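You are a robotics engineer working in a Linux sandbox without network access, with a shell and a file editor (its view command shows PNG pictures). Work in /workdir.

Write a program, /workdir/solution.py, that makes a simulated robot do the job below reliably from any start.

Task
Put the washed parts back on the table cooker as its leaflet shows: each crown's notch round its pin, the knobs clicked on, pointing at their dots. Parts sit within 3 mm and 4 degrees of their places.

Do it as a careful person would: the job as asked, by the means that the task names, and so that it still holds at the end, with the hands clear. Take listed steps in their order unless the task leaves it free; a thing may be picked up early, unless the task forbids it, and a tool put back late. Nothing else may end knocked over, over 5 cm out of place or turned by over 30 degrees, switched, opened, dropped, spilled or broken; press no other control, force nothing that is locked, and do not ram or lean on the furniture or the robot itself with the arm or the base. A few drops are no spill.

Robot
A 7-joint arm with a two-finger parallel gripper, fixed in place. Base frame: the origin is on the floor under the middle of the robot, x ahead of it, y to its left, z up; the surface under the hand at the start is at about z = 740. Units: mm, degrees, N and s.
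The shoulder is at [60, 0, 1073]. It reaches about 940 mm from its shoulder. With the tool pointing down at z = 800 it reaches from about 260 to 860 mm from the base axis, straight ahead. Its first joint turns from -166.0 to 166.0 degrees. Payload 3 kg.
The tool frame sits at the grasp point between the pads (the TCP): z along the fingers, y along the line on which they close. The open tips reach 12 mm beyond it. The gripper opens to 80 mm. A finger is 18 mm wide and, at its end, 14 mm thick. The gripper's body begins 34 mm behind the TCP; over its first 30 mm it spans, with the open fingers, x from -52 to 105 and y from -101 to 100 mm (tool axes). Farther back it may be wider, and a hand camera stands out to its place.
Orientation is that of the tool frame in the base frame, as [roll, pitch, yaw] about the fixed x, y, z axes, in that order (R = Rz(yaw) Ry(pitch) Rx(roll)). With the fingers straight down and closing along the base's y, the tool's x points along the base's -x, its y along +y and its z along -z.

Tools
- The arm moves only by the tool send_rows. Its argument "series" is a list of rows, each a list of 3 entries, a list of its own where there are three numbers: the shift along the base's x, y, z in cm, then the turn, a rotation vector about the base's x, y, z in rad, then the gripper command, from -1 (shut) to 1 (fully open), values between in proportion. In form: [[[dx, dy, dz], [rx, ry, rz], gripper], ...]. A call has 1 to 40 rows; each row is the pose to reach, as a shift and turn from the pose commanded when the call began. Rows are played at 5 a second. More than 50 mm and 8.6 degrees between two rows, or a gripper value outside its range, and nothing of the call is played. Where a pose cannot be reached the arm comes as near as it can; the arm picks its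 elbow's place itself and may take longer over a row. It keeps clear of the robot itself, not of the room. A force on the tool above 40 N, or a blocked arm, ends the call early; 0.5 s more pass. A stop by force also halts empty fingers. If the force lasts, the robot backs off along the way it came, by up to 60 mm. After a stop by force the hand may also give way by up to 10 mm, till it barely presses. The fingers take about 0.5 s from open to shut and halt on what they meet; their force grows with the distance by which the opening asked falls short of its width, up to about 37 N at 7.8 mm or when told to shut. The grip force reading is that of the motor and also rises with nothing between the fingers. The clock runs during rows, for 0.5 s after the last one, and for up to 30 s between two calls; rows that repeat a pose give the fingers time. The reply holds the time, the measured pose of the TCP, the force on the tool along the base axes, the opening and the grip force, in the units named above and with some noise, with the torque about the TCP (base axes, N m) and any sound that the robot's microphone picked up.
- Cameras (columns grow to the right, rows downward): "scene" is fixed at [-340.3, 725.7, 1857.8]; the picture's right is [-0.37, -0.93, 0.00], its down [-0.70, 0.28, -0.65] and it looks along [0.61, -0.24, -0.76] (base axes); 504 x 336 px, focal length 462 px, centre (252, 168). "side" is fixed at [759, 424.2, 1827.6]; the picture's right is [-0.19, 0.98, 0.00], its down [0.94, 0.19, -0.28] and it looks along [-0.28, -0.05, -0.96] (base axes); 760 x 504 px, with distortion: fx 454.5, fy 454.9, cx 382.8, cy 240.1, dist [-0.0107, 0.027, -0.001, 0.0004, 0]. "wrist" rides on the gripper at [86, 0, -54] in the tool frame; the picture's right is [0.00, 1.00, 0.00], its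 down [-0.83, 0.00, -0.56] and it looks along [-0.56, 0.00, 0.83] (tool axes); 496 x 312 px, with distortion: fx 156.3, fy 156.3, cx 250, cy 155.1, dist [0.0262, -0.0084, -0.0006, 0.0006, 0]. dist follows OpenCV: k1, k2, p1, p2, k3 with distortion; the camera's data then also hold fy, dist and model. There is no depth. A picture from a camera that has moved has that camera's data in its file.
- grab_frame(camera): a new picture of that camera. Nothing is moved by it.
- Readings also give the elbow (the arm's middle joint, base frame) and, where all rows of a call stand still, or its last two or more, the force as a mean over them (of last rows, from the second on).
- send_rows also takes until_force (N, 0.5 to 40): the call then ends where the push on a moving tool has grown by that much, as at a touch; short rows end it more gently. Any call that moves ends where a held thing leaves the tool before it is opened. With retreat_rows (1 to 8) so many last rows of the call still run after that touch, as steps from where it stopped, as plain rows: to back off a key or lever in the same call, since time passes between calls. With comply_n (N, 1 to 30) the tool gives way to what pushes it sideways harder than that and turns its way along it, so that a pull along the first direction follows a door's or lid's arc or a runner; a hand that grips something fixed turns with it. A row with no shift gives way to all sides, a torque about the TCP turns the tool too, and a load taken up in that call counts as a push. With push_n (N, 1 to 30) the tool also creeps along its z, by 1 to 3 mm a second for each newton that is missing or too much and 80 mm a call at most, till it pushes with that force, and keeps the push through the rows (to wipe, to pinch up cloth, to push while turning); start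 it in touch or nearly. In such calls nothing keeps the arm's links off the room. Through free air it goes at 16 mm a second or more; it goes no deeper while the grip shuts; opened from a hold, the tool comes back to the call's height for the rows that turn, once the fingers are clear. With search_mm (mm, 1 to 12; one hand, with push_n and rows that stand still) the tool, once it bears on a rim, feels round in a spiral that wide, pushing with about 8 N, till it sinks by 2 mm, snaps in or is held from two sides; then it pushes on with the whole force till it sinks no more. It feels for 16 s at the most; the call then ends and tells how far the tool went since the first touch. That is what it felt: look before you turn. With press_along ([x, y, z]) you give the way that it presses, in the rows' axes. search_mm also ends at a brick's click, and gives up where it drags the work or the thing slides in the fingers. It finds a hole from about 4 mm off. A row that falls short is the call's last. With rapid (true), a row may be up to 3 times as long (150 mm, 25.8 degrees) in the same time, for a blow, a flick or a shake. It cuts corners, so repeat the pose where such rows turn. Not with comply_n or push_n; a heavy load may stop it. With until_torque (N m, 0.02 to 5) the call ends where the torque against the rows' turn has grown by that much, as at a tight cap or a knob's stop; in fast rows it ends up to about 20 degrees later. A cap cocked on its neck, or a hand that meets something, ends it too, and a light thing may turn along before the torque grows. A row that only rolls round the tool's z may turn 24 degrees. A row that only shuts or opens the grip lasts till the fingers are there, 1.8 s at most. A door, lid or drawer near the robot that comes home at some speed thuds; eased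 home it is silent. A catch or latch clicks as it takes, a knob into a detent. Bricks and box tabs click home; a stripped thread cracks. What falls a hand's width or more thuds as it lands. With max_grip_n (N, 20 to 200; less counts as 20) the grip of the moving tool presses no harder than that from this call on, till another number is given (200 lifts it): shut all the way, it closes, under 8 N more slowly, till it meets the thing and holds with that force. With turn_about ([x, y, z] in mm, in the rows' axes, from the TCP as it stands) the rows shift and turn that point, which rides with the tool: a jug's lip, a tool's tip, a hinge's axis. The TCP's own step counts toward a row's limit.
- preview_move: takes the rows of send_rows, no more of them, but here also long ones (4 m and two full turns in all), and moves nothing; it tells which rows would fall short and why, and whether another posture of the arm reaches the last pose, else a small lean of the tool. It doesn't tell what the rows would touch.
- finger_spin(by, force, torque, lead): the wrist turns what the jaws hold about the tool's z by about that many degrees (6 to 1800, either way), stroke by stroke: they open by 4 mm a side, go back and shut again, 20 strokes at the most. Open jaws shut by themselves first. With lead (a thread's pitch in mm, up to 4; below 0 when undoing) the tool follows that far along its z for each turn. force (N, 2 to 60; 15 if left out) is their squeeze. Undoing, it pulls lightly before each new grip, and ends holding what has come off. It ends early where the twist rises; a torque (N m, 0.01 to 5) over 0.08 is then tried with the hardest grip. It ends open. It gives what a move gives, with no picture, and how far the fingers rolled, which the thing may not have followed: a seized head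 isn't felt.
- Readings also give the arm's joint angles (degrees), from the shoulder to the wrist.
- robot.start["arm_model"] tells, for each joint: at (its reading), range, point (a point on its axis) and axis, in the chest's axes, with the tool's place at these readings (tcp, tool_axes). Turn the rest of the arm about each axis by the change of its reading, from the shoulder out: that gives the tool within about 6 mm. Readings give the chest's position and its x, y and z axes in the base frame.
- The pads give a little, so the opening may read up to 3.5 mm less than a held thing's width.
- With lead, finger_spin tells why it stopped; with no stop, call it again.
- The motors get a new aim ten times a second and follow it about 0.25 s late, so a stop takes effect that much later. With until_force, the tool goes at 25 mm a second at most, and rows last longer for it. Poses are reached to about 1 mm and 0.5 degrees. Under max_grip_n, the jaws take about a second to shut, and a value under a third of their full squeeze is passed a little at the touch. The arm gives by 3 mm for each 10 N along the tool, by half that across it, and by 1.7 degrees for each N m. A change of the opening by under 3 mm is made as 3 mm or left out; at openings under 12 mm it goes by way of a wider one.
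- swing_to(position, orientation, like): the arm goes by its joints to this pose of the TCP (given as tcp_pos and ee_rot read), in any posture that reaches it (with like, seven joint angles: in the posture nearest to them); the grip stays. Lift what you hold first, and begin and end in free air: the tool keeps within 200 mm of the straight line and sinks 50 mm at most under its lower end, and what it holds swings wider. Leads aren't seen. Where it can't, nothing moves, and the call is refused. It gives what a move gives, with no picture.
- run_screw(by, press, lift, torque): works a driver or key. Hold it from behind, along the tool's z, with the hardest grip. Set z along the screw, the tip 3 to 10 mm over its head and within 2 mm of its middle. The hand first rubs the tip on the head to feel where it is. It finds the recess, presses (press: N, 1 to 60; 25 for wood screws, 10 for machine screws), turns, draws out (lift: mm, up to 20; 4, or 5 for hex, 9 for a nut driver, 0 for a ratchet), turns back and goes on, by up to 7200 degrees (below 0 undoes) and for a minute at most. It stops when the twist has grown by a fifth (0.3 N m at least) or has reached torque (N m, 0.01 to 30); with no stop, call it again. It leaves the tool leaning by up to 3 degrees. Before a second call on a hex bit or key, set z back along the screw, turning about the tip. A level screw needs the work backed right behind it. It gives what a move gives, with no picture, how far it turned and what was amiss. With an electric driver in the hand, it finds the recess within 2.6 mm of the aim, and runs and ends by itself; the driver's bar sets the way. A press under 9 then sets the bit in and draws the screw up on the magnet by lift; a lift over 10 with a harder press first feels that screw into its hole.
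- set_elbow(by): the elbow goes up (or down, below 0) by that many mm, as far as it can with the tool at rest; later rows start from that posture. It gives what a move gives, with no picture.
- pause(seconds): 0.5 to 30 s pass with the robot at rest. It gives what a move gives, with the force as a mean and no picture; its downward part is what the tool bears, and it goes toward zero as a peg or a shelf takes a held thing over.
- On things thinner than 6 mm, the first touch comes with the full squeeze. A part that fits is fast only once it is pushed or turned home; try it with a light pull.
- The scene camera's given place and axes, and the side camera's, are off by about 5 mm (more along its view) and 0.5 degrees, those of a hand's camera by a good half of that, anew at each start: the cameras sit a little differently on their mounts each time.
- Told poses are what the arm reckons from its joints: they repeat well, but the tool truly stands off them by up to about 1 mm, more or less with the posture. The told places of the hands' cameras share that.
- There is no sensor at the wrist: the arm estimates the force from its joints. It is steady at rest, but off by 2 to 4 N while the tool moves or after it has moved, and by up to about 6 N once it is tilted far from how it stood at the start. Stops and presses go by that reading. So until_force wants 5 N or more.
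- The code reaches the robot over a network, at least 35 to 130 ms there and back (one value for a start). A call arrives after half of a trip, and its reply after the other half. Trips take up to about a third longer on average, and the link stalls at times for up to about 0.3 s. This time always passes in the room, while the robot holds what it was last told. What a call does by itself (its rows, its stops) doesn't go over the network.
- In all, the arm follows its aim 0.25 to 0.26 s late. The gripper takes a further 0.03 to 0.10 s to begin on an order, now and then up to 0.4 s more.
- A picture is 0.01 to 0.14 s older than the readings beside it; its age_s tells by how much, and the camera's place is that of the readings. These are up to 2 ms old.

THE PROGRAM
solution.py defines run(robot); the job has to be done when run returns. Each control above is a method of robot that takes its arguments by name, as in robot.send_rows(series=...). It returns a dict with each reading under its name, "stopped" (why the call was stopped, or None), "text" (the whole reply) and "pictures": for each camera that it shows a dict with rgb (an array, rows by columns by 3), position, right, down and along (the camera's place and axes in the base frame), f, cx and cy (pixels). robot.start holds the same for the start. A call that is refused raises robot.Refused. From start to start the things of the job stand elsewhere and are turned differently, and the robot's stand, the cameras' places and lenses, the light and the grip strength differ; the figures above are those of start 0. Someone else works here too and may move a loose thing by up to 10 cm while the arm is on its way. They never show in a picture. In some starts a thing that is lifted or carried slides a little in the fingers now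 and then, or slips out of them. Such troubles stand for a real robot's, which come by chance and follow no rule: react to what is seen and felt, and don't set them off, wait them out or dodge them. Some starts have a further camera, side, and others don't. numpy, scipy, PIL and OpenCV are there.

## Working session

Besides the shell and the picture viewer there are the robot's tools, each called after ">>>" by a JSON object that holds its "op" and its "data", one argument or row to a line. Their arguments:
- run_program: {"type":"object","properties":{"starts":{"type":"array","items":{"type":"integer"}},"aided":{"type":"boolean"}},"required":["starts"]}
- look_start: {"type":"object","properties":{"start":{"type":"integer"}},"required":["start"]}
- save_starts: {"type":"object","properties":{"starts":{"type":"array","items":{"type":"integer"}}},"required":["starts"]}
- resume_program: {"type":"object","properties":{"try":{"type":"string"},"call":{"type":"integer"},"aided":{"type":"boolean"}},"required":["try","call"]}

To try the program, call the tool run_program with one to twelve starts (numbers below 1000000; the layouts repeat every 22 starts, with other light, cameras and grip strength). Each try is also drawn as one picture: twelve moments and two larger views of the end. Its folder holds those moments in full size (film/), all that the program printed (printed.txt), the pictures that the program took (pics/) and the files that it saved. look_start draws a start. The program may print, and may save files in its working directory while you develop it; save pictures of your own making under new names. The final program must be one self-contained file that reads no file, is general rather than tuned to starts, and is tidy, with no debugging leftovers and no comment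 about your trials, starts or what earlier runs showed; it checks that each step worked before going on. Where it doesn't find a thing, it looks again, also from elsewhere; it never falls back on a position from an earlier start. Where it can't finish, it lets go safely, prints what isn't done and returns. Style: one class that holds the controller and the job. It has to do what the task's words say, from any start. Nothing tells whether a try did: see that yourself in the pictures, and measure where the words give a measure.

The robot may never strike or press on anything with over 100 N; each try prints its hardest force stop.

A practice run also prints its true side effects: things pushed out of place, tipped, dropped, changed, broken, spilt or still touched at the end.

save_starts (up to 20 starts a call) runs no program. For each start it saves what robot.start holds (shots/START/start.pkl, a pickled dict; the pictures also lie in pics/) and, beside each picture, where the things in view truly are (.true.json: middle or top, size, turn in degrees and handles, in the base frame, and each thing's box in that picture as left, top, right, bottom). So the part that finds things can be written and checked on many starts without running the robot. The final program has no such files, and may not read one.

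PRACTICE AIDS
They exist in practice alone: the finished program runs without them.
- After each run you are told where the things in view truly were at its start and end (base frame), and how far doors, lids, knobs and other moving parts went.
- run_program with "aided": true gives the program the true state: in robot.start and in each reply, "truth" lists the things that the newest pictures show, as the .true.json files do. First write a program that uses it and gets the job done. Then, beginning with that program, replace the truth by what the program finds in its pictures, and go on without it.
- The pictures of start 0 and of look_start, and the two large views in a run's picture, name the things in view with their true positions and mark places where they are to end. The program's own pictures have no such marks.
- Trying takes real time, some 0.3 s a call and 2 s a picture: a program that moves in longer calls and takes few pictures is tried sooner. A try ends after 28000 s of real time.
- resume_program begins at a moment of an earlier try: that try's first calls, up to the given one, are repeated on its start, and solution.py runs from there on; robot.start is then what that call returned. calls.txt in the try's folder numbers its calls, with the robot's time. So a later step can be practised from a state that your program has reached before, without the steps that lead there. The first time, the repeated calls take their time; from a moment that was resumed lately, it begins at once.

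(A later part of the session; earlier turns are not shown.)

View /workdir/v/a.png

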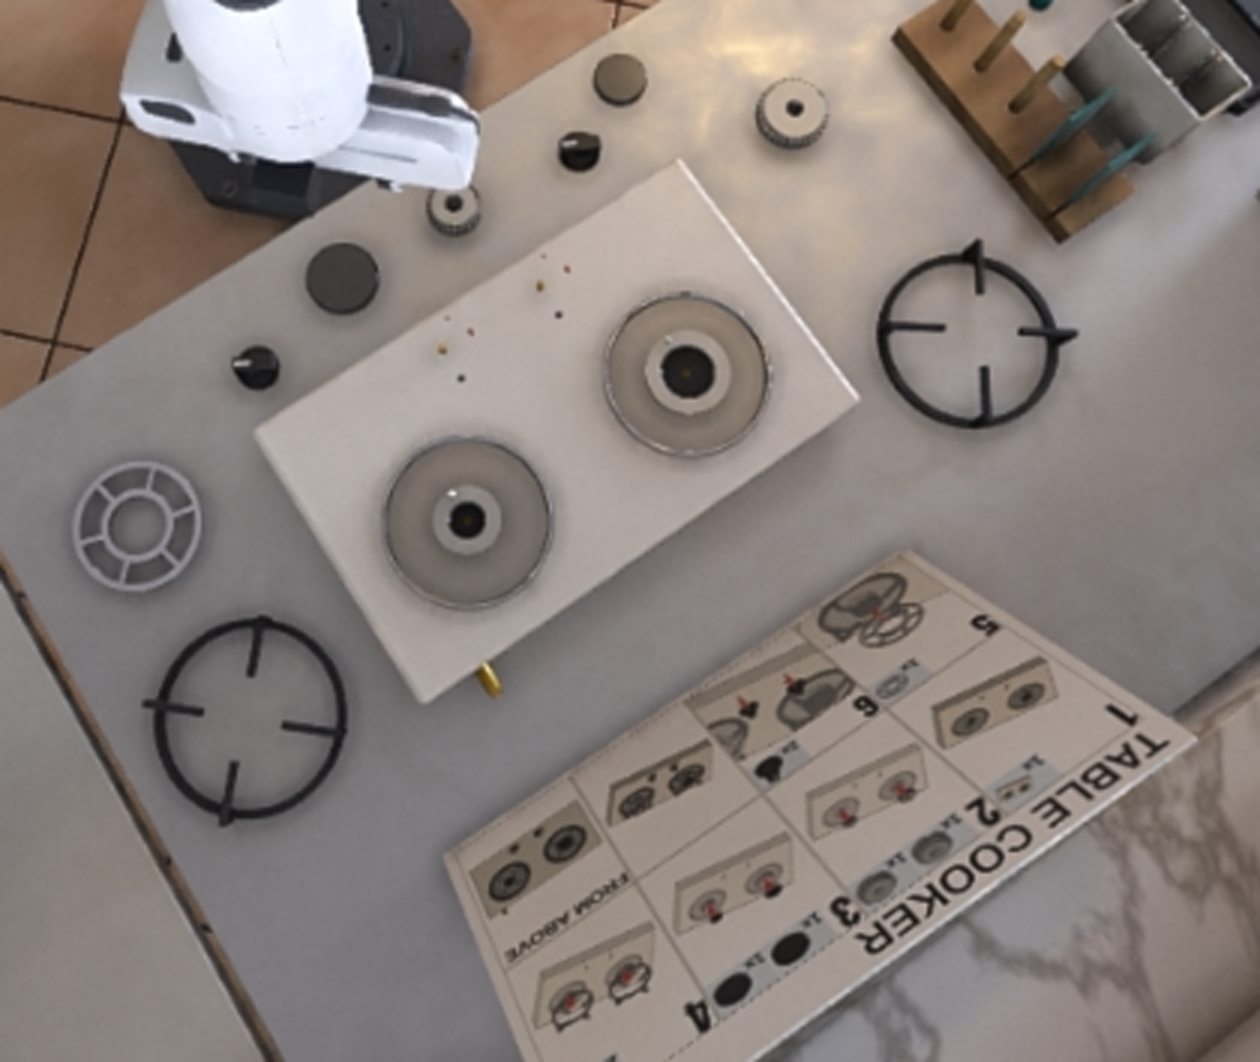

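View /workdir/v/b.png

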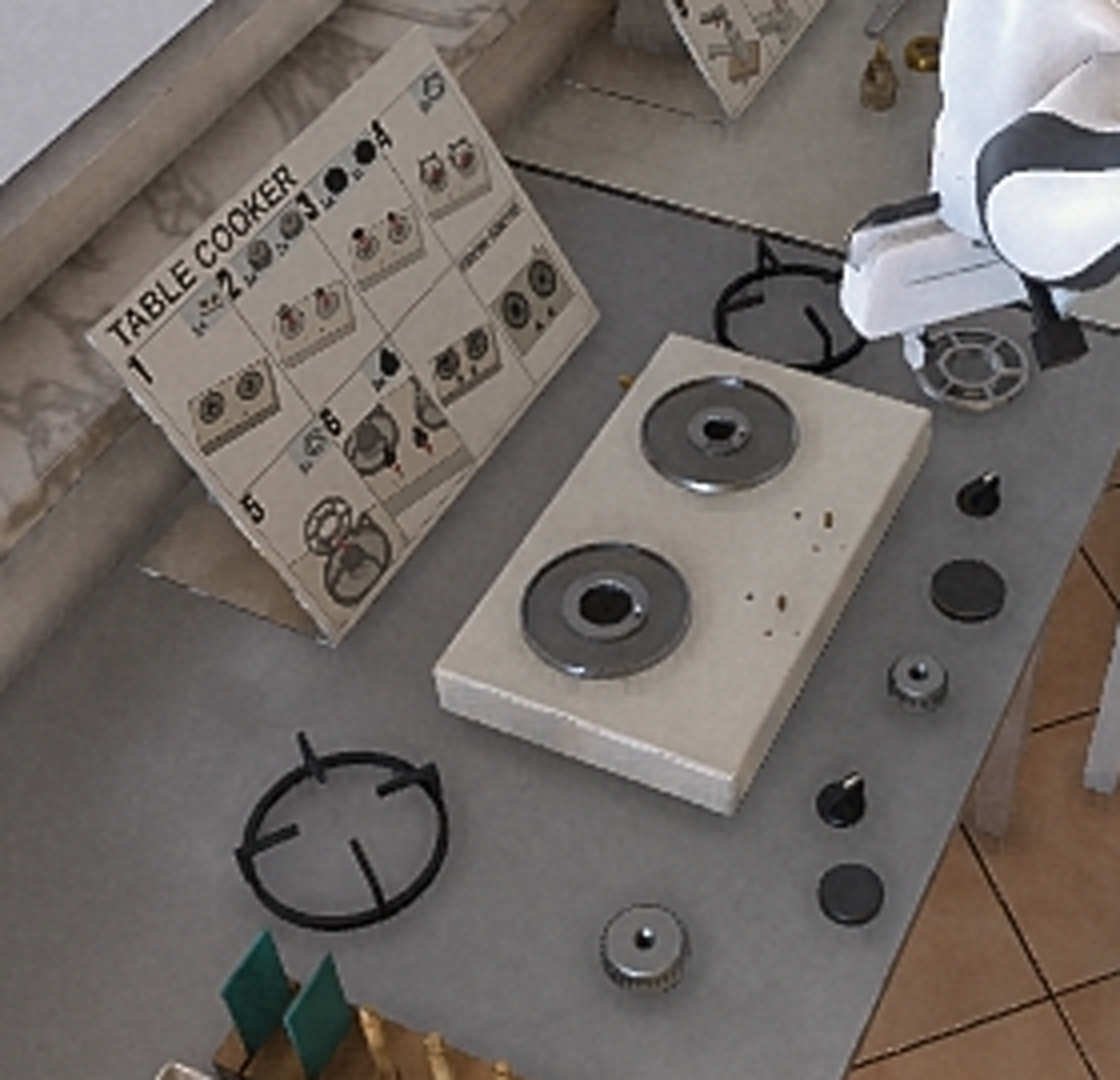

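```bash
cd /workdir; python3 -c "
import cv2,numpy as np
for c,n in [('scene',4),('side',3),('wrist',4)]:
    ims=[cv2.imread(f'shots/{s}/pics/000_{c}.png') for s in range(22)]
    for i,im in enumerate(ims): cv2.putText(im,str(i),(5,25),0,0.9,(0,255,255),2)
    ims+= [np.zeros_like(ims[0])]*2
    for k in range(2):
        sub=ims[k*12:k*12+12]
        g=np.vstack([np.hstack(sub[r*n:r*n+n]) for r in range(12//n)])
        cv2.imwrite(f'v/{c}{k}.png',g)
"
```

```text
(no output)
```

View /workdir/v/scene0.png

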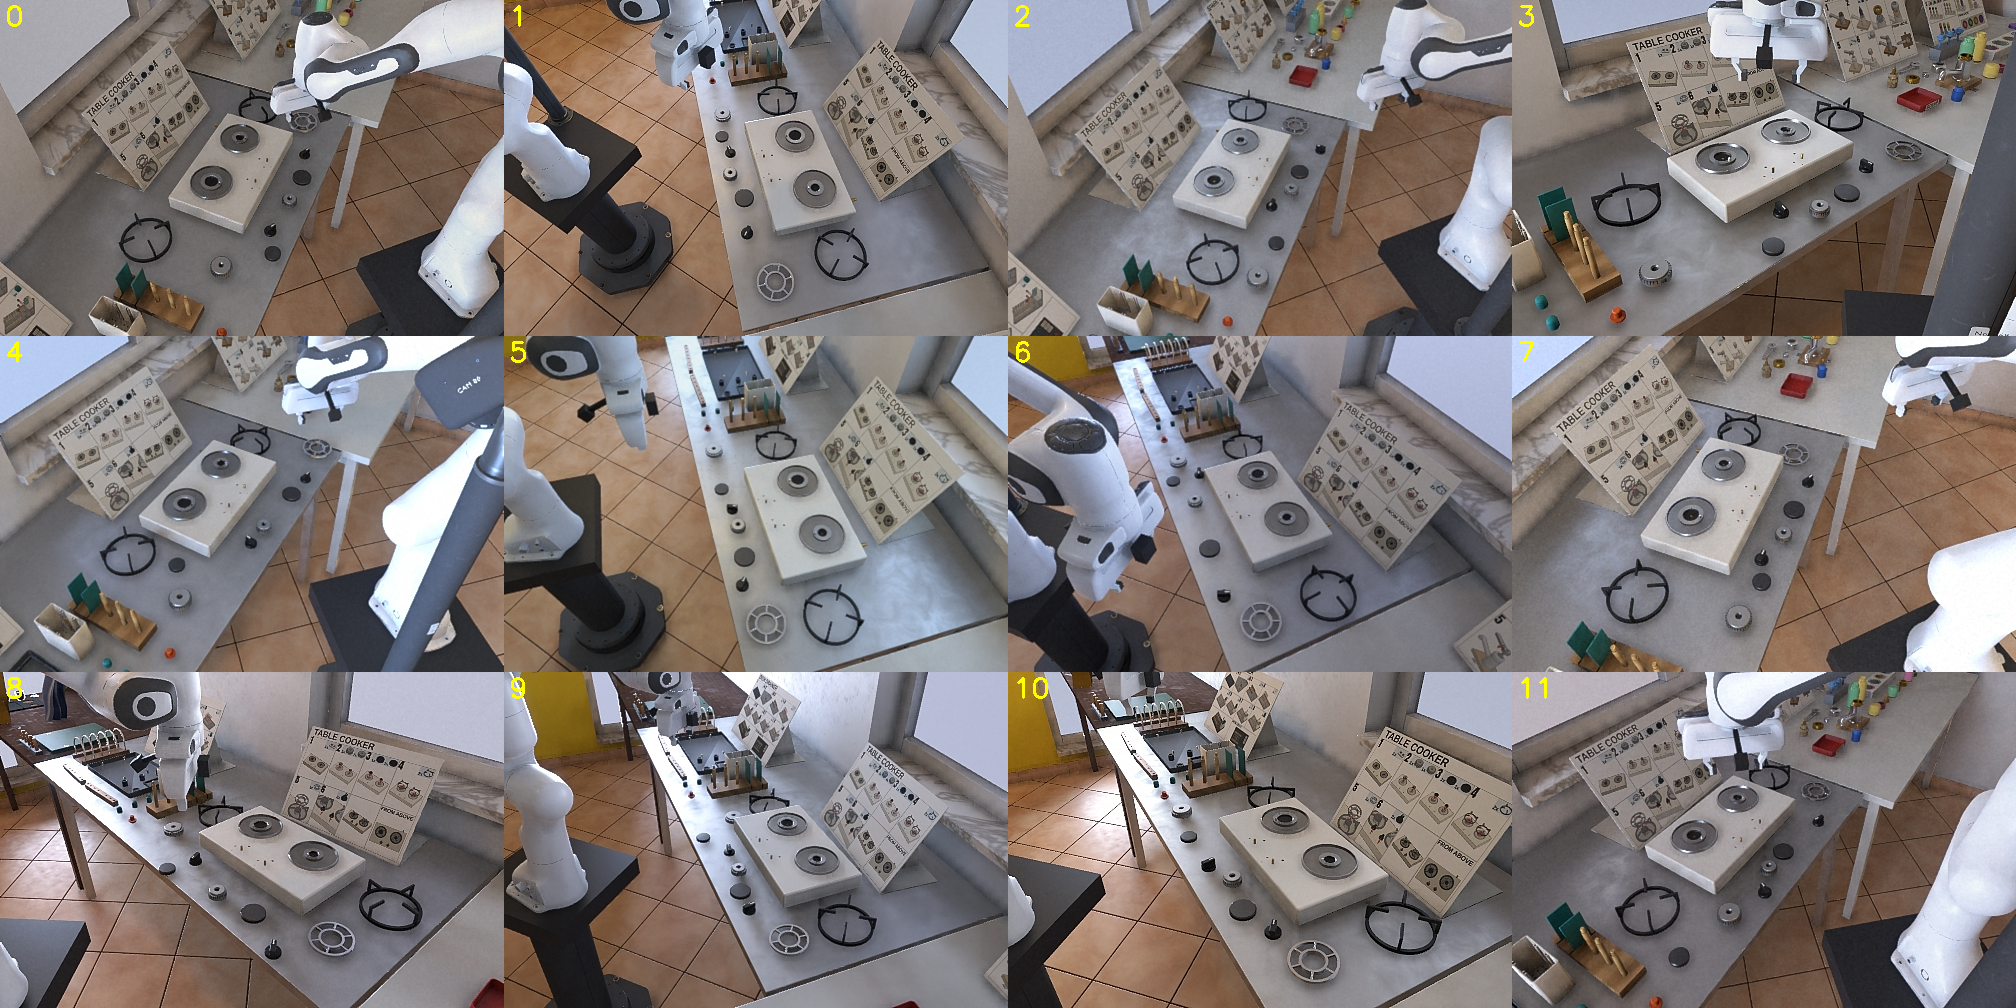

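View /workdir/v/scene1.png

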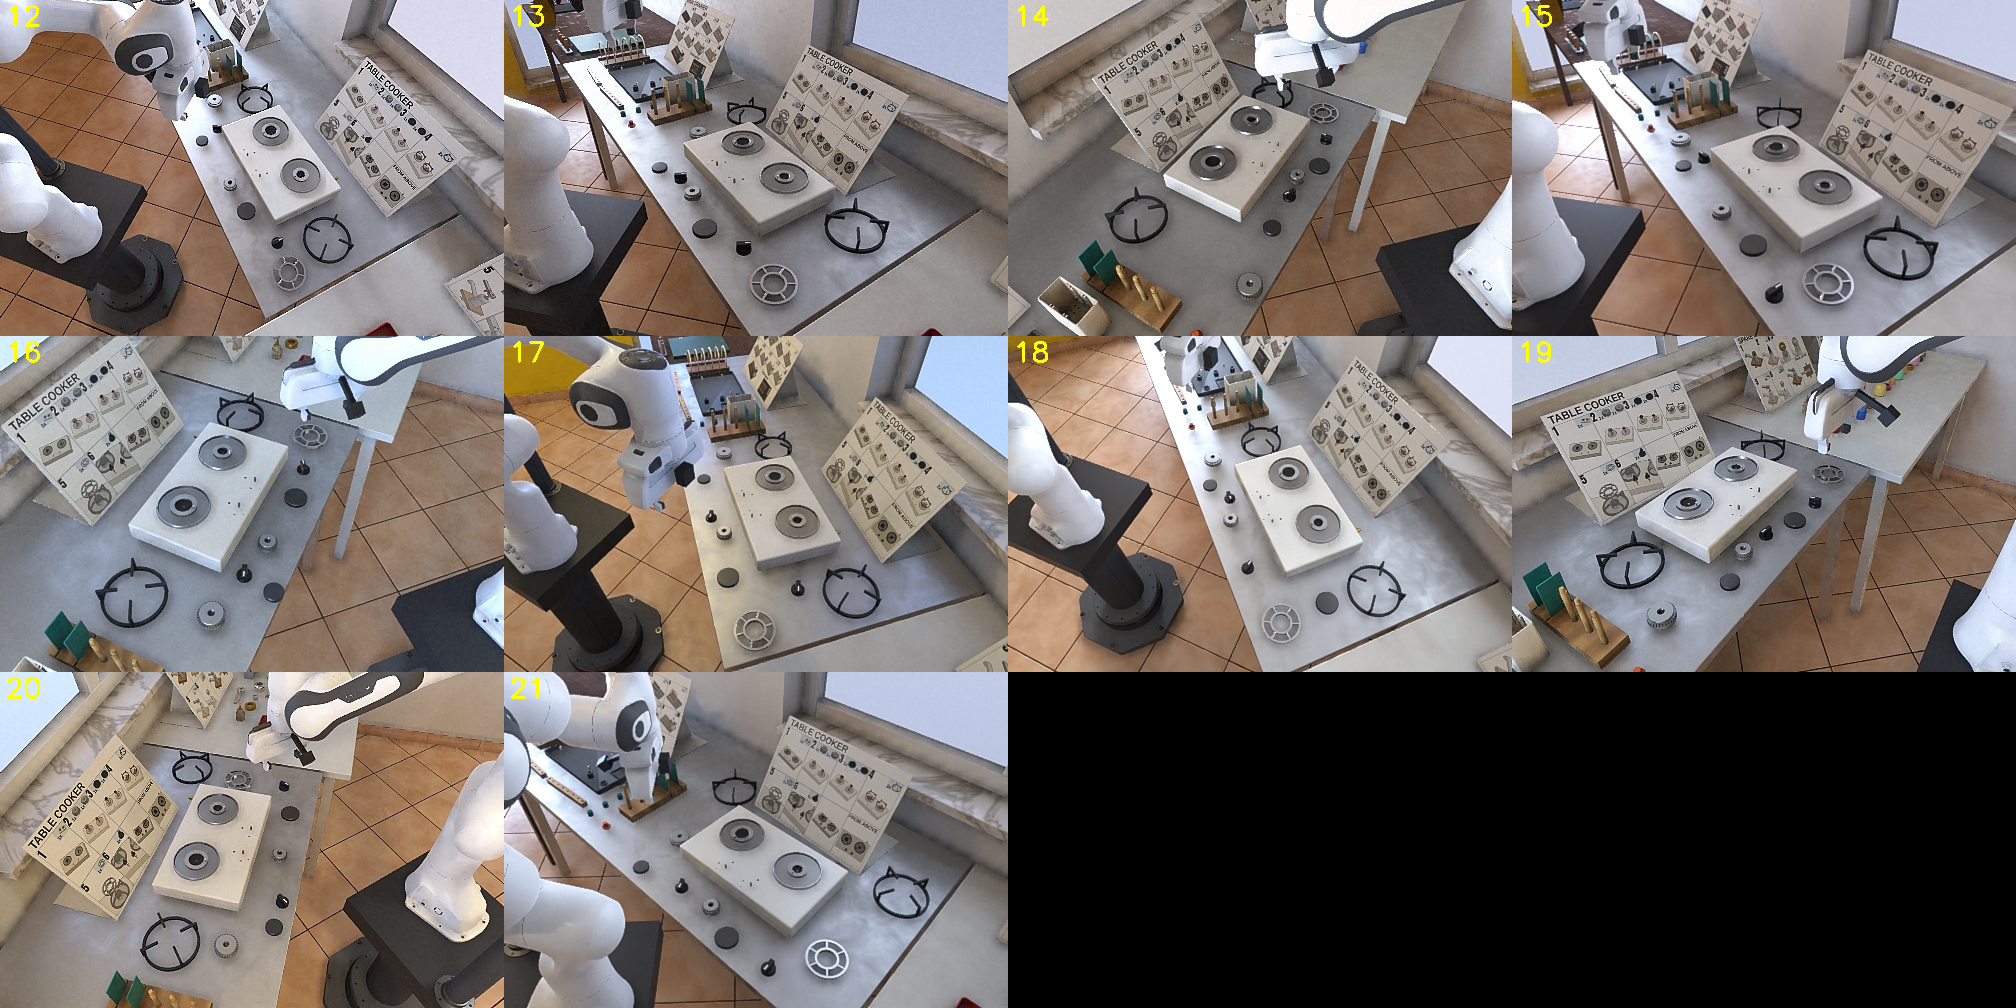

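>>> {"op": "look_start", "data": {
  "start": 19
}}

```text
time_s: 0.0
tcp_pos: [444.0, -24.4, 1062.8]
ee_rot: [-180.0, 0.0, -179.9]
force: [0.0, 0.0, 0.0]
ft_torque: [0.0, 0.0, 0.0]
finger_gap: 79.9
grip_force: 0.0
joint angles: [-2.3, -28.2, -1.3, 148.2, -0.7, 60.0, -3.1]
elbow: [-16.9, 0.9, 1390.0]
chest position: [0.1, 0.1, 1072.8]
chest axes: [[1.0, 0.0004, 0.0], [-0.0004, 1.0, 0.0], [0.0, 0.0, 1.0]]
pictures: runs/003_start19/pics/000_scene.png, runs/003_start19/pics/000_wrist.png, runs/003_start19/pics/000_side.png
```

View /workdir/runs/003_start19/pics/000_side.png

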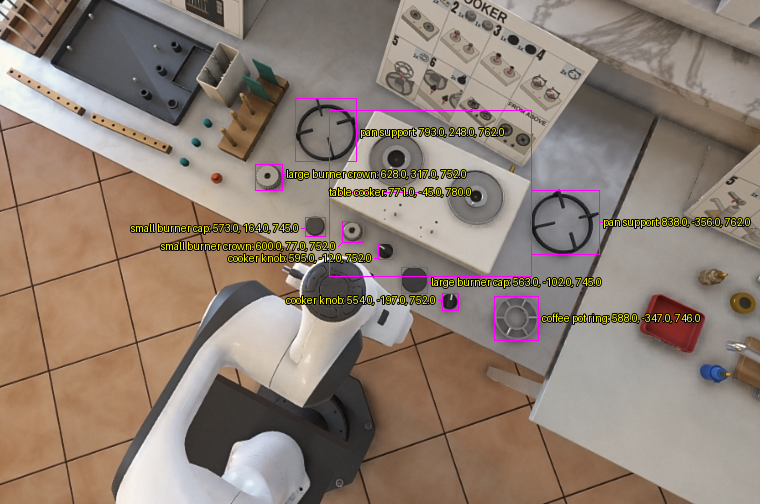

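```bash
cd /workdir; ls -R runs | head -30
```

```text
runs:
003_start19

runs/003_start19:
pics

runs/003_start19/pics:
000_scene.json
000_scene.png
000_side.json
000_side.png
000_wrist.json
000_wrist.png
```

```bash
cd /workdir; mkdir -p dev; cat > dev/geo.py <<'EOF'
import numpy as np, cv2, json, pickle
from scipy.spatial.transform import Rotation as Rot
def camK(c):
    return np.array([[c['f'],0,c['cx']],[0,c.get('fy',c['f']),c['cy']],[0,0,1.]]), np.array(c.get('dist',[0,0,0,0,0]),float)
def camR(c): 
    return np.array([c['right'],c['down'],c['along']],float)
def ray(c,uv):
    K,d=camK(c)
    p=cv2.undistortPoints(np.array(uv,float).reshape(-1,1,2),K,d).reshape(-1,2)
    r=np.c_[p,np.ones(len(p))]@camR(c)
    return r/np.linalg.norm(r,axis=1,keepdims=True)
def proj(c,P):
    K,d=camK(c)
    P=np.asarray(P,float); sh=P.shape[:-1]
    q=(P.reshape(-1,3)-c['position'])@camR(c).T
    x=q[:,0]/q[:,2]; y=q[:,1]/q[:,2]; r2=x*x+y*y
    k=1+d[0]*r2+d[1]*r2*r2+d[4]*r2**3
    xd=x*k+2*d[2]*x*y+d[3]*(r2+2*x*x); yd=y*k+d[2]*(r2+2*y*y)+2*d[3]*x*y
    return np.stack([K[0,0]*xd+K[0,2],K[1,1]*yd+K[1,2]],-1).reshape(sh+(2,))
def onz(c,uv,z):
    r=ray(c,uv); o=np.array(c['position'])
    return o+r*((z-o[2])/r[:,2:3])
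def tri(cs,uvs):
    A=np.zeros((3,3));b=np.zeros(3)
    for c,uv in zip(cs,uvs):
        r=ray(c,uv)[0]; M=np.eye(3)-np.outer(r,r); A+=M; b+=M@np.array(c['position'])
    return np.linalg.solve(A,b)
def load(p):
    p=p[:-4] if p.endswith('.png') else p
    c=json.load(open(p+'.json')); c['rgb']=cv2.imread(p+'.png')[:,:,::-1].copy()
    for k in ['position','right','down','along']: c[k]=np.array(c[k],float)
    return c
def ortho(c,o,ex,ey,w,h,s=1.0,interp=cv2.INTER_CUBIC):
    """w,h in mm about the centre o; s px per mm; ex right, ey down"""
    u=(np.arange(int(w*s))-(int(w*s)-1)/2)/s; v=(np.arange(int(h*s))-(int(h*s)-1)/2)/s
    U,V=np.meshgrid(u,v)
    P=np.array(o,float)+U[...,None]*np.array(ex,float)+V[...,None]*np.array(ey,float)
    uv=proj(c,P).astype(np.float32)
    return cv2.remap(c['rgb'],uv[...,0],uv[...,1],interp)
def save(p,im): cv2.imwrite(p,im[:,:,::-1] if im.ndim==3 else im)
def grid(ims,n):
    h=max(i.shape[0] for i in ims); w=max(i.shape[1] for i in ims)
    ims=[np.pad(i if i.ndim==3 else np.dstack([i]*3),((0,h-i.shape[0]),(0,w-i.shape[1]),(0,0))) for i in ims]
    while len(ims)%n: ims.append(np.zeros_like(ims[0]))
    return np.vstack([np.hstack(ims[r:r+n]) for r in range(0,len(ims),n)])
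EOF
cd dev; python3 -c "
from geo import *
a=load('../shots/0/pics/000_side');b=load('../shots/0/pics/000_scene')
C=np.array([577,443,0]);ex=np.array([.7071,-.7071,0]);ey=np.array([.7071,.7071,0])
for u,v in [((521,333),(143.25,191.25)),((367.7,435),(209.5,109.5)),((618.3,397.3),(81.25,114.5))]:
    p=tri([a,b],[u,v]); print(p,(p-C)@ex,(p-C)@ey)
for n,u in [('wellL',(688,372)),('wellR',(467,520)),('spL',(540,286)),('spR',(442,349)),('dotL',(558,315)),('dotR',(461,378)),('c',(680,160)),('c',(255,432)),('c',(425,703)),('c',(858,398))]:
    p=onz(a,(u[0]/3+220-.33,u[1]/3+150-.33),800)[0]; print(n,(p-C)@ex,(p-C)@ey)
"

```

```text
[602.38122348 720.55317144 727.66180142] -178.31078440426958 214.2049106505501
[894.94482059 408.30810193 714.47087487] 249.34942376591584 200.2881415119976
[715.72078776 822.93930168 989.91172499] -170.56561119205244 366.7445492475954
wellL -107.95893396331944 16.764417559255765
wellR 95.46301387880794 15.99092154074718
spL -52.224948550020954 -103.24274630589291
spR 39.24341378112881 -103.69214580637914
dotL -50.62037448062065 -76.11763814616495
dotR 39.635733399191295 -76.49157395978433
c -205.28371031325338 -127.35479479134972
c 192.77259584806066 -128.71155824846284
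c 192.66431084223518 107.79928837123487
c -204.01451404330493 105.62402994538374
```

```bash
cd /workdir; cat > dev/base.py <<'EOF'
import numpy as np, cv2, json, pickle
from scipy.spatial.transform import Rotation as Rot
def down(az, lean=0.0):
    """tool down; the camera looks toward azimuth az; lean tips the fingers toward az"""
    return (Rot.from_euler('z',az,degrees=True)*Rot.from_euler('y',-lean,degrees=True)).as_matrix()@np.diag([-1.,1,-1])
class Dev:
    def __init__(s,robot):
        s.r=robot; s.last=robot.start; s.p=np.array(robot.start['tcp_pos'],float)
        s.R=Rot.from_euler('xyz',robot.start['ee_rot'],degrees=True).as_matrix(); s.g=1.0; s.log=[]
    def sync(s):
        s.p=np.array(s.last['tcp_pos'],float); s.R=Rot.from_euler('xyz',s.last['ee_rot'],degrees=True).as_matrix()
    def go(s,p=None,R=None,g=None,step=40,astep=8,hold=0,tag='',**kw):
        p=s.p if p is None else np.array(p,float); R=s.R if R is None else R; g=s.g if g is None else g
        d=p-s.p; rv=Rot.from_matrix(R@s.R.T).as_rotvec()
        n=int(max(1,np.ceil(np.linalg.norm(d)/step),np.ceil(np.degrees(np.linalg.norm(rv))/astep)))
        rows=[[list(map(float,d*k/n/10)),list(map(float,rv*k/n)),float(g)] for k in list(range(1,n+1))+[n]*hold]
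        o=s.last=s.r.send_rows(series=rows,**kw); s.p,s.R,s.g=p,R,g
        print(tag,'t=%.1f'%o['time_s'],'err',np.round(np.array(o['tcp_pos'])-p,1),'pos',o['tcp_pos'],o['ee_rot'],'F',o['force'],'T',o['ft_torque'],'gap',o['finger_gap'],o['grip_force'],'stop',o['stopped'])
        if o['stopped']: print(o['text']); s.sync()
        return o
    def pic(s,tag='',cam='wrist'):
        o=s.r.grab_frame(camera=cam); c=dict(o['pictures'][cam]); c['tag']=tag; c['tcp']=o.get('tcp_pos'); c['rot']=o.get('ee_rot'); c['truth']=o.get('truth'); s.log.append(c); return c
    def cam_to(s,c,R,**kw):
        return s.go(np.array(c,float)-R@np.array([86,0,-54.]),R,**kw)
    def dump(s,name='log.pkl'):
        pickle.dump(s.log,open(name,'wb'))
EOF
cat > dev/e1.py <<'EOF'
def run(robot):
    d=Dev(robot)
    print(robot.start.get('truth'))
    C=np.array([436,372,0.]);ex=np.array([.7071,-.7071,0]);ey=np.array([.7071,.7071,0]);ez=np.array([0,0,1.])
    W=lambda x,y,z:C+x*ex+y*ey+z*ez
    R=down(45,20)
    o=d.cam_to(W(35,60,1060),R,hold=2)
    print(o['text'], o.keys(), o['pictures'].keys())
    d.pic('over')
    d.cam_to(W(35,110,990),R,hold=2); d.pic('near')
    d.dump()
EOF
cat dev/base.py dev/e1.py > solution.py
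```

```text
(no output)
```

>>> {"op": "run_program", "data": {
  "starts": [21],
  "aided": true
}}

```text
start 21: the program ran to its end; ended at 5 s after 4 calls; force stops 0; side effects: none; picture: runs/004_start21/film.png
truly, at the start (base frame, mm): large burner crown middle [191.0, 497.0, 752.0], turned -24.0 degrees; large burner cap middle [332.0, 156.0, 745.0], turned 138.0 degrees; pan support middle [355.0, 728.0, 762.0], turned 132.0 degrees; small burner crown middle [293.0, 242.0, 752.0], turned -17.0 degrees; small burner cap middle [90.0, 397.0, 745.0], turned 138.0 degrees; pan support middle [790.0, 266.0, 762.0], turned 62.0 degrees; coffee pot ring middle [565.0, 86.0, 746.0], turned 81.0 degrees; cooker knob middle [210.0, 318.0, 752.0], turned 170.0 degrees; cooker knob middle [428.0, 70.0, 752.0], turned 139.0 degrees; glass peg middle [26.0, 627.0, 801.0], turned 135.0 degrees; glass peg middle [58.0, 659.0, 801.0], turned 135.0 degrees; table cooker middle [436.0, 372.0, 780.0], turned -45.0 degrees; glass peg middle [90.0, 691.0, 801.0], turned 135.0 degrees; drain stopper middle [-41.0, 567.0, 752.0], turned 135.0 degrees; divider middle [121.0, 722.0, 800.0], turned -45.0 degrees; peg block middle [90.0, 691.0, 753.0], turned -45.0 degrees
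truly, at the end (base frame, mm): large burner crown middle [191.0, 497.0, 752.0], turned -24.0 degrees; large burner cap middle [332.0, 156.0, 745.0], turned 138.0 degrees; pan support middle [355.0, 728.0, 762.0], turned 132.0 degrees; small burner crown middle [293.0, 242.0, 752.0], turned -17.0 degrees; small burner cap middle [90.0, 397.0, 745.0], turned 138.0 degrees; pan support middle [790.0, 266.0, 762.0], turned 62.0 degrees; coffee pot ring middle [565.0, 86.0, 746.0], turned 81.0 degrees; cooker knob middle [210.0, 318.0, 752.0], turned 170.0 degrees; cooker knob middle [428.0, 70.0, 752.0], turned 139.0 degrees; cooker leaflet middle [629.0, 559.0, 873.0], turned -49.0 degrees; table cooker middle [436.0, 372.0, 780.0], turned -45.0 degrees
': [790.0, 266.0, 762.0], 'size': [141.0, 141.0, 44.0], 'yaw': 62.0, 'tilt': 0, 'foot_top_z': [740.0, 784.0]}, {'name': 'coffee pot ring', 'centre': [565.0, 86.0, 746.0], 'size': [98.0, 98.0, 12.0], 'yaw': 81.0, 'tilt': 0, 'foot_top_z': [740.0, 752.0]}, {'name': 'cooker knob', 'centre': [210.0, 318.0, 752.0], 'size': [35.0, 35.0, 24.0], 'yaw': 170.0, 'tilt': 0, 'foot_top_z': [740.0, 764.0]}, {'name': 'cooker knob', 'centre': [428.0, 70.0, 752.0], 'size': [35.0, 35.0, 24.0], 'yaw': 139.0, 'tilt': 0, 'foot_top_z': [740.0, 764.0]}, {'name': 'glass peg', 'centre': [26.0, 627.0, 801.0], 'size': [12.0, 12.0, 115.0], 'yaw': 135.0, 'tilt': 0, 'foot_top_z': [744.0, 859.0]}, {'name': 'glass peg', 'centre': [58.0, 659.0, 801.0], 'size': [12.0, 12.0, 115.0], 'yaw': 135.0, 'tilt': 0, 'foot_top_z': [744.0, 859.0]}, {'name': 'table cooker', 'centre': [436.0, 372.0, 780.0], 'size': [400.0, 264.0, 80.0], 'yaw': -45.0, 'tilt': 0, 'foot_top_z': [740.0, 820.0]}, {'name': 'glass peg', 'centre': [90.0, 691.0, 801.0], 'size': [12.0, 12.0, 115.0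], 'yaw': 135.0, 'tilt': 0, 'foot_top_z': [744.0, 859.0]}, {'name': 'drain stopper', 'centre': [-41.0, 567.0, 752.0], 'size': [26.0, 26.0, 24.0], 'yaw': 135.0, 'tilt': 0, 'foot_top_z': [740.0, 764.0]}, {'name': 'divider', 'centre': [121.0, 722.0, 800.0], 'size': [48.0, 3.0, 112.0], 'yaw': -45.0, 'tilt': 1, 'foot_top_z': [744.0, 856.0]}, {'name': 'peg block', 'centre': [90.0, 691.0, 753.0], 'size': [70.0, 225.0, 26.0], 'yaw': -45.0, 'tilt': 0, 'foot_top_z': [740.0, 766.0]}]
 t=3.2 err [-0.1 -0.7  0.2] pos [573.3, 459.2, 1038.9] [179.8, 20.1, -135.2] F [1.5, -0.6, -0.1] T [0.05, 0.19, 0.05] gap 80.0 0.1 stop None
time_s: 3.2
tcp_pos: [573.3, 459.2, 1038.9]
ee_rot: [179.8, 20.1, -135.2]
force: [1.5, -0.6, -0.1]
mean force: [1.65, 0.02, 0.65]
ft_torque: [0.05, 0.19, 0.05]
finger_gap: 80.0
grip_force: 0.1
joint angles: [54.1, 17.5, -13.3, 107.1, 8.7, 36.1, -8.9]
elbow: [175.9, 127.9, 1350.0]
joints allow a turn about the tool's z of: [150.0, -210.0]
chest position: [-0.2, 0.0, 1072.8]
chest axes: [[1.0, 0.0, 0.0], [0.0, 1.0, 0.0], [0.0, 0.0, 1.0]] dict_keys(['stopped', 'text', 'time_s', 'tcp_pos', 'ee_rot', 'force', 'mean force', 'ft_torque', 'finger_gap', 'grip_force', 'joint angles', 'elbow', "joints allow a turn about the tool's z of", 'chest position', 'chest axes', 'truth', 'pictures']) dict_keys([])
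 t=4.9 err [-0.3 -0.2 -0.3] pos [608.4, 495.0, 968.4] [179.8, 20.1, -135.2] F [0.3, -0.6, -0.2] T [-0.13, 0.07, 0.13] gap 80.0 0.1 stop None
```

```bash
cd /workdir; ls -R runs/004*; cat runs/004*/calls.txt; cd dev; python3 -c "
from geo import *
L=pickle.load(open('../runs/004_start21/log.pkl','rb'))
print([t for t in L[0]['truth'] if 'leaf' in t['name']])
save('../v/a.png',grid([cv2.resize(c['rgb'],None,fx=3,fy=3,interpolation=cv2.INTER_CUBIC) for c in L],1))"
```

```text
runs/004_start21:
calls.txt
film
film.png
log.pkl
pics
printed.txt
solution.py

runs/004_start21/film:
00_0s.png
01_0s.png
02_0s.png
03_0s.png
04_0s.png
05_0s.png
06_5s.png
07_5s.png
08_5s.png
09_5s.png
10_5s.png
11_5s.png

runs/004_start21/pics:
000_scene.json
000_scene.png
000_side.json
000_side.png
000_wrist.json
000_wrist.png
002_wrist.json
002_wrist.png
004_wrist.json
004_wrist.png
1 3.2 s send_rows
2 3.3 s grab_frame
3 4.9 s send_rows
4 5.0 s grab_frame
[{'name': 'cooker leaflet', 'centre': [629.0, 559.0, 873.0], 'size': [420.0, 193.0, 265.0], 'yaw': -49.0, 'tilt': 0, 'foot_top_z': [740.0, 1005.0]}]
```

View /workdir/v/a.png

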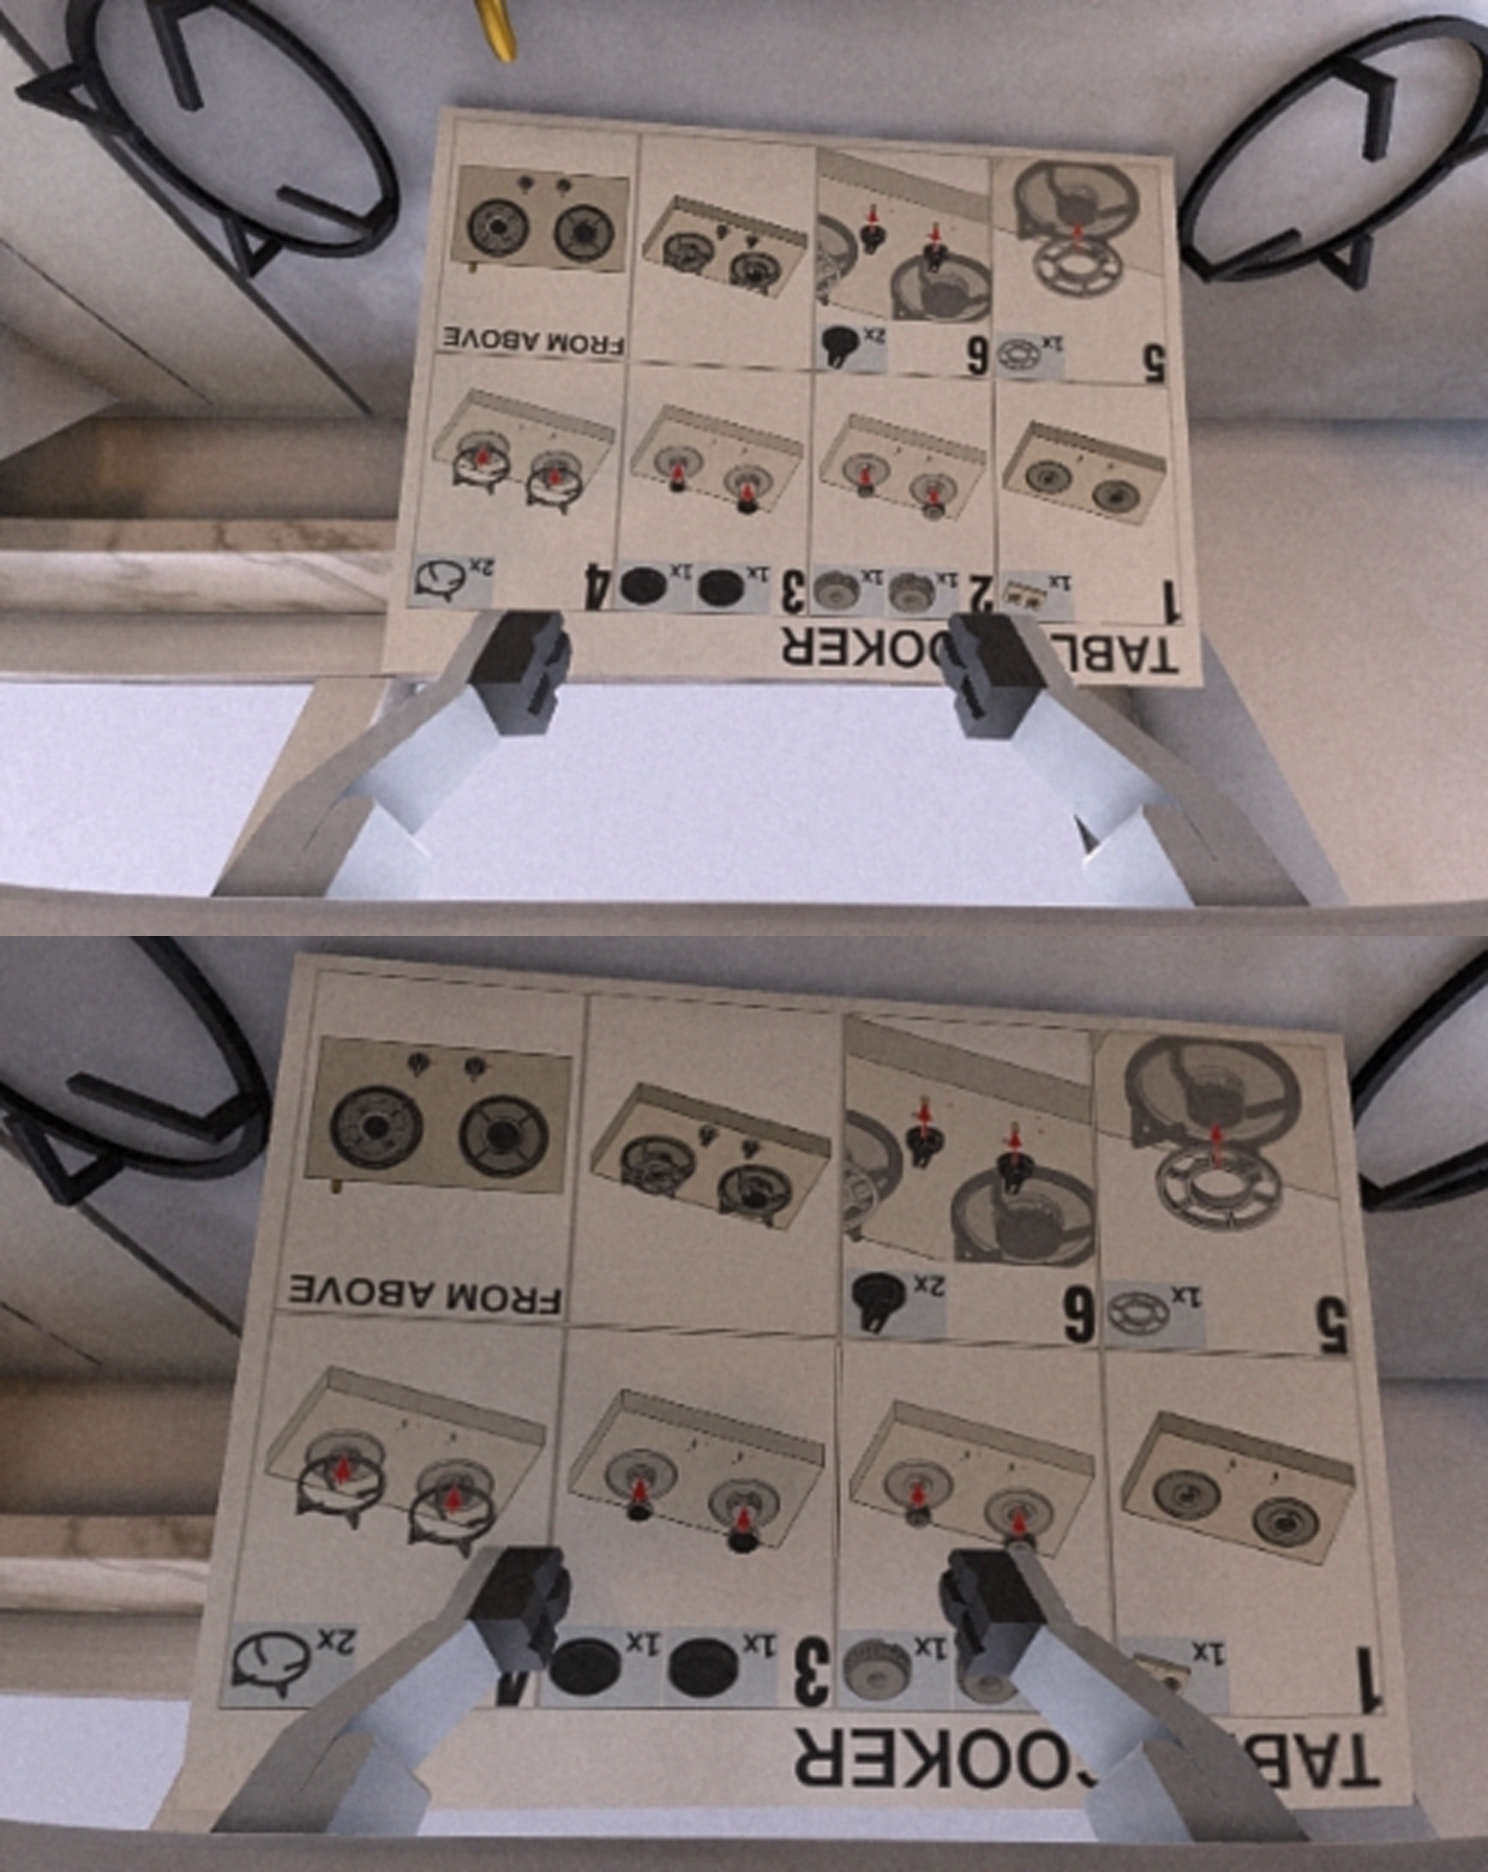

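```bash
cd /workdir/dev; python3 -c "
from geo import *
L=pickle.load(open('../runs/004_start21/log.pkl','rb'))
f=lambda u,v:(u/3-.33,v/3-.33)
P=[]
for a,b in [((441,107),(296,954-936)),((1174,157),(1342,1035-936)),((628,362),(567,1328-936)),((996,380),(1101,1350-936)),((409,607),(219,1706-936))]:
    p=tri(L,[f(*a),f(*b)]);P.append(p);print(p)
P=np.array(P);c=P.mean(0);n=np.linalg.svd(P-c)[2][2];print(c,n,(P-c)@n)
for nm,u in [('above',(440,1115-936)),('fin',(710,1160-936)),('6',(970,1150-936)),('5',(1220,1140-936)),('4',(400,1470-936))]:
    r=ray(L[1],f(*u))[0];o=L[1]['position'];print(nm,o+r*((c-o)@n)/(r@n))
"

```

```text
[688.8070526  338.34344276 749.89052138]
[410.20096958 657.48241926 743.98781938]
[665.73682975 462.44227435 872.57724247]
[538.04458432 626.45087708 861.28957371]
[785.42395074 431.67689854 979.30157611]
[617.6426774  503.2791824  841.40934661] [ 0.65989215  0.55090366 -0.51092807] [ 2.85664671 -2.16263401 -6.68480147  5.17221463  0.81857415]
above [673.23335798 400.83126113 802.74425415]
fin [612.97122218 479.12990099 809.33715272]
6 [541.91396812 553.992895   798.28309822]
5 [468.35632601 631.76396203 787.13525681]
4 [724.70300422 441.92273891 913.52669943]
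```

```bash
cd /workdir; cat > dev/e1.py <<'EOF'
def run(robot):
    d=Dev(robot)
    C=np.array([436,372,0.]);ex=np.array([.7071,-.7071,0]);ey=np.array([.7071,.7071,0]);ez=np.array([0,0,1.])
    W=lambda x,y,z:C+x*ex+y*ey+z*ez
    n=np.array([-.654,-.568,.5]); up=np.array([.377,.328,.866]); rt=np.array([.656,-.755,0])
    R=down(41,50)
    A=np.array([673,401,803.])
    d.cam_to(A+150*n+60*up,R,hold=1)
    rng=np.random.default_rng(0)
    for k,(dx,m) in enumerate([(0,6),(-100,2),(-200,2),(-300,3)]):
        for j in range(m):
            d.cam_to(A+92*n+(15+rng.uniform(-3,3))*up+(dx+rng.uniform(-10,10))*rt,R,hold=1); d.pic('leaf%d'%k)
    for k,dx in enumerate([-200,-100,0]):
        d.cam_to(A+95*n+120*up+dx*rt,R,hold=1); d.pic('leaftop%d'%k)
    d.cam_to(A+200*n+100*up,R)
    # cooker close-ups
    R=down(45)
    for nm,x,y in [('wellS',102,3),('wellL',-102,3),('spL',-45,-115),('spR',45,-115)]:
        d.cam_to(W(x,y-10,900),R,hold=1); d.pic(nm)
        d.cam_to(W(x,y-80,895),R,hold=1); d.pic(nm+'_obl')
    d.go(d.p+[0,0,60])
    for nm,x,y in [('crownL',191,497),('capS',90,397),('knob',210,318),('crownS',293,242),('capL',332,156),('knob2',428,70),('ring',565,86),('sup',790,266)]:
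        P=np.array([x,y,0.])
        d.cam_to(P+[0,0,890]-10*ey,R,hold=1); d.pic(nm)
        if nm not in('sup',):
            d.cam_to(P+[0,0,890]-100*ey,R); 
            if np.hypot(x,y)>380: d.cam_to(P+[0,0,840]-100*ey,R,hold=1)
            d.pic(nm+'_obl')
            d.cam_to(P+[0,0,890]-100*ey,R)
        else:
            d.cam_to(P+[0,0,870]-120*ey,R,hold=1); d.pic(nm+'_obl')
    d.dump()
EOF
cat dev/base.py dev/e1.py > solution.py
```

```text
(no output)
```

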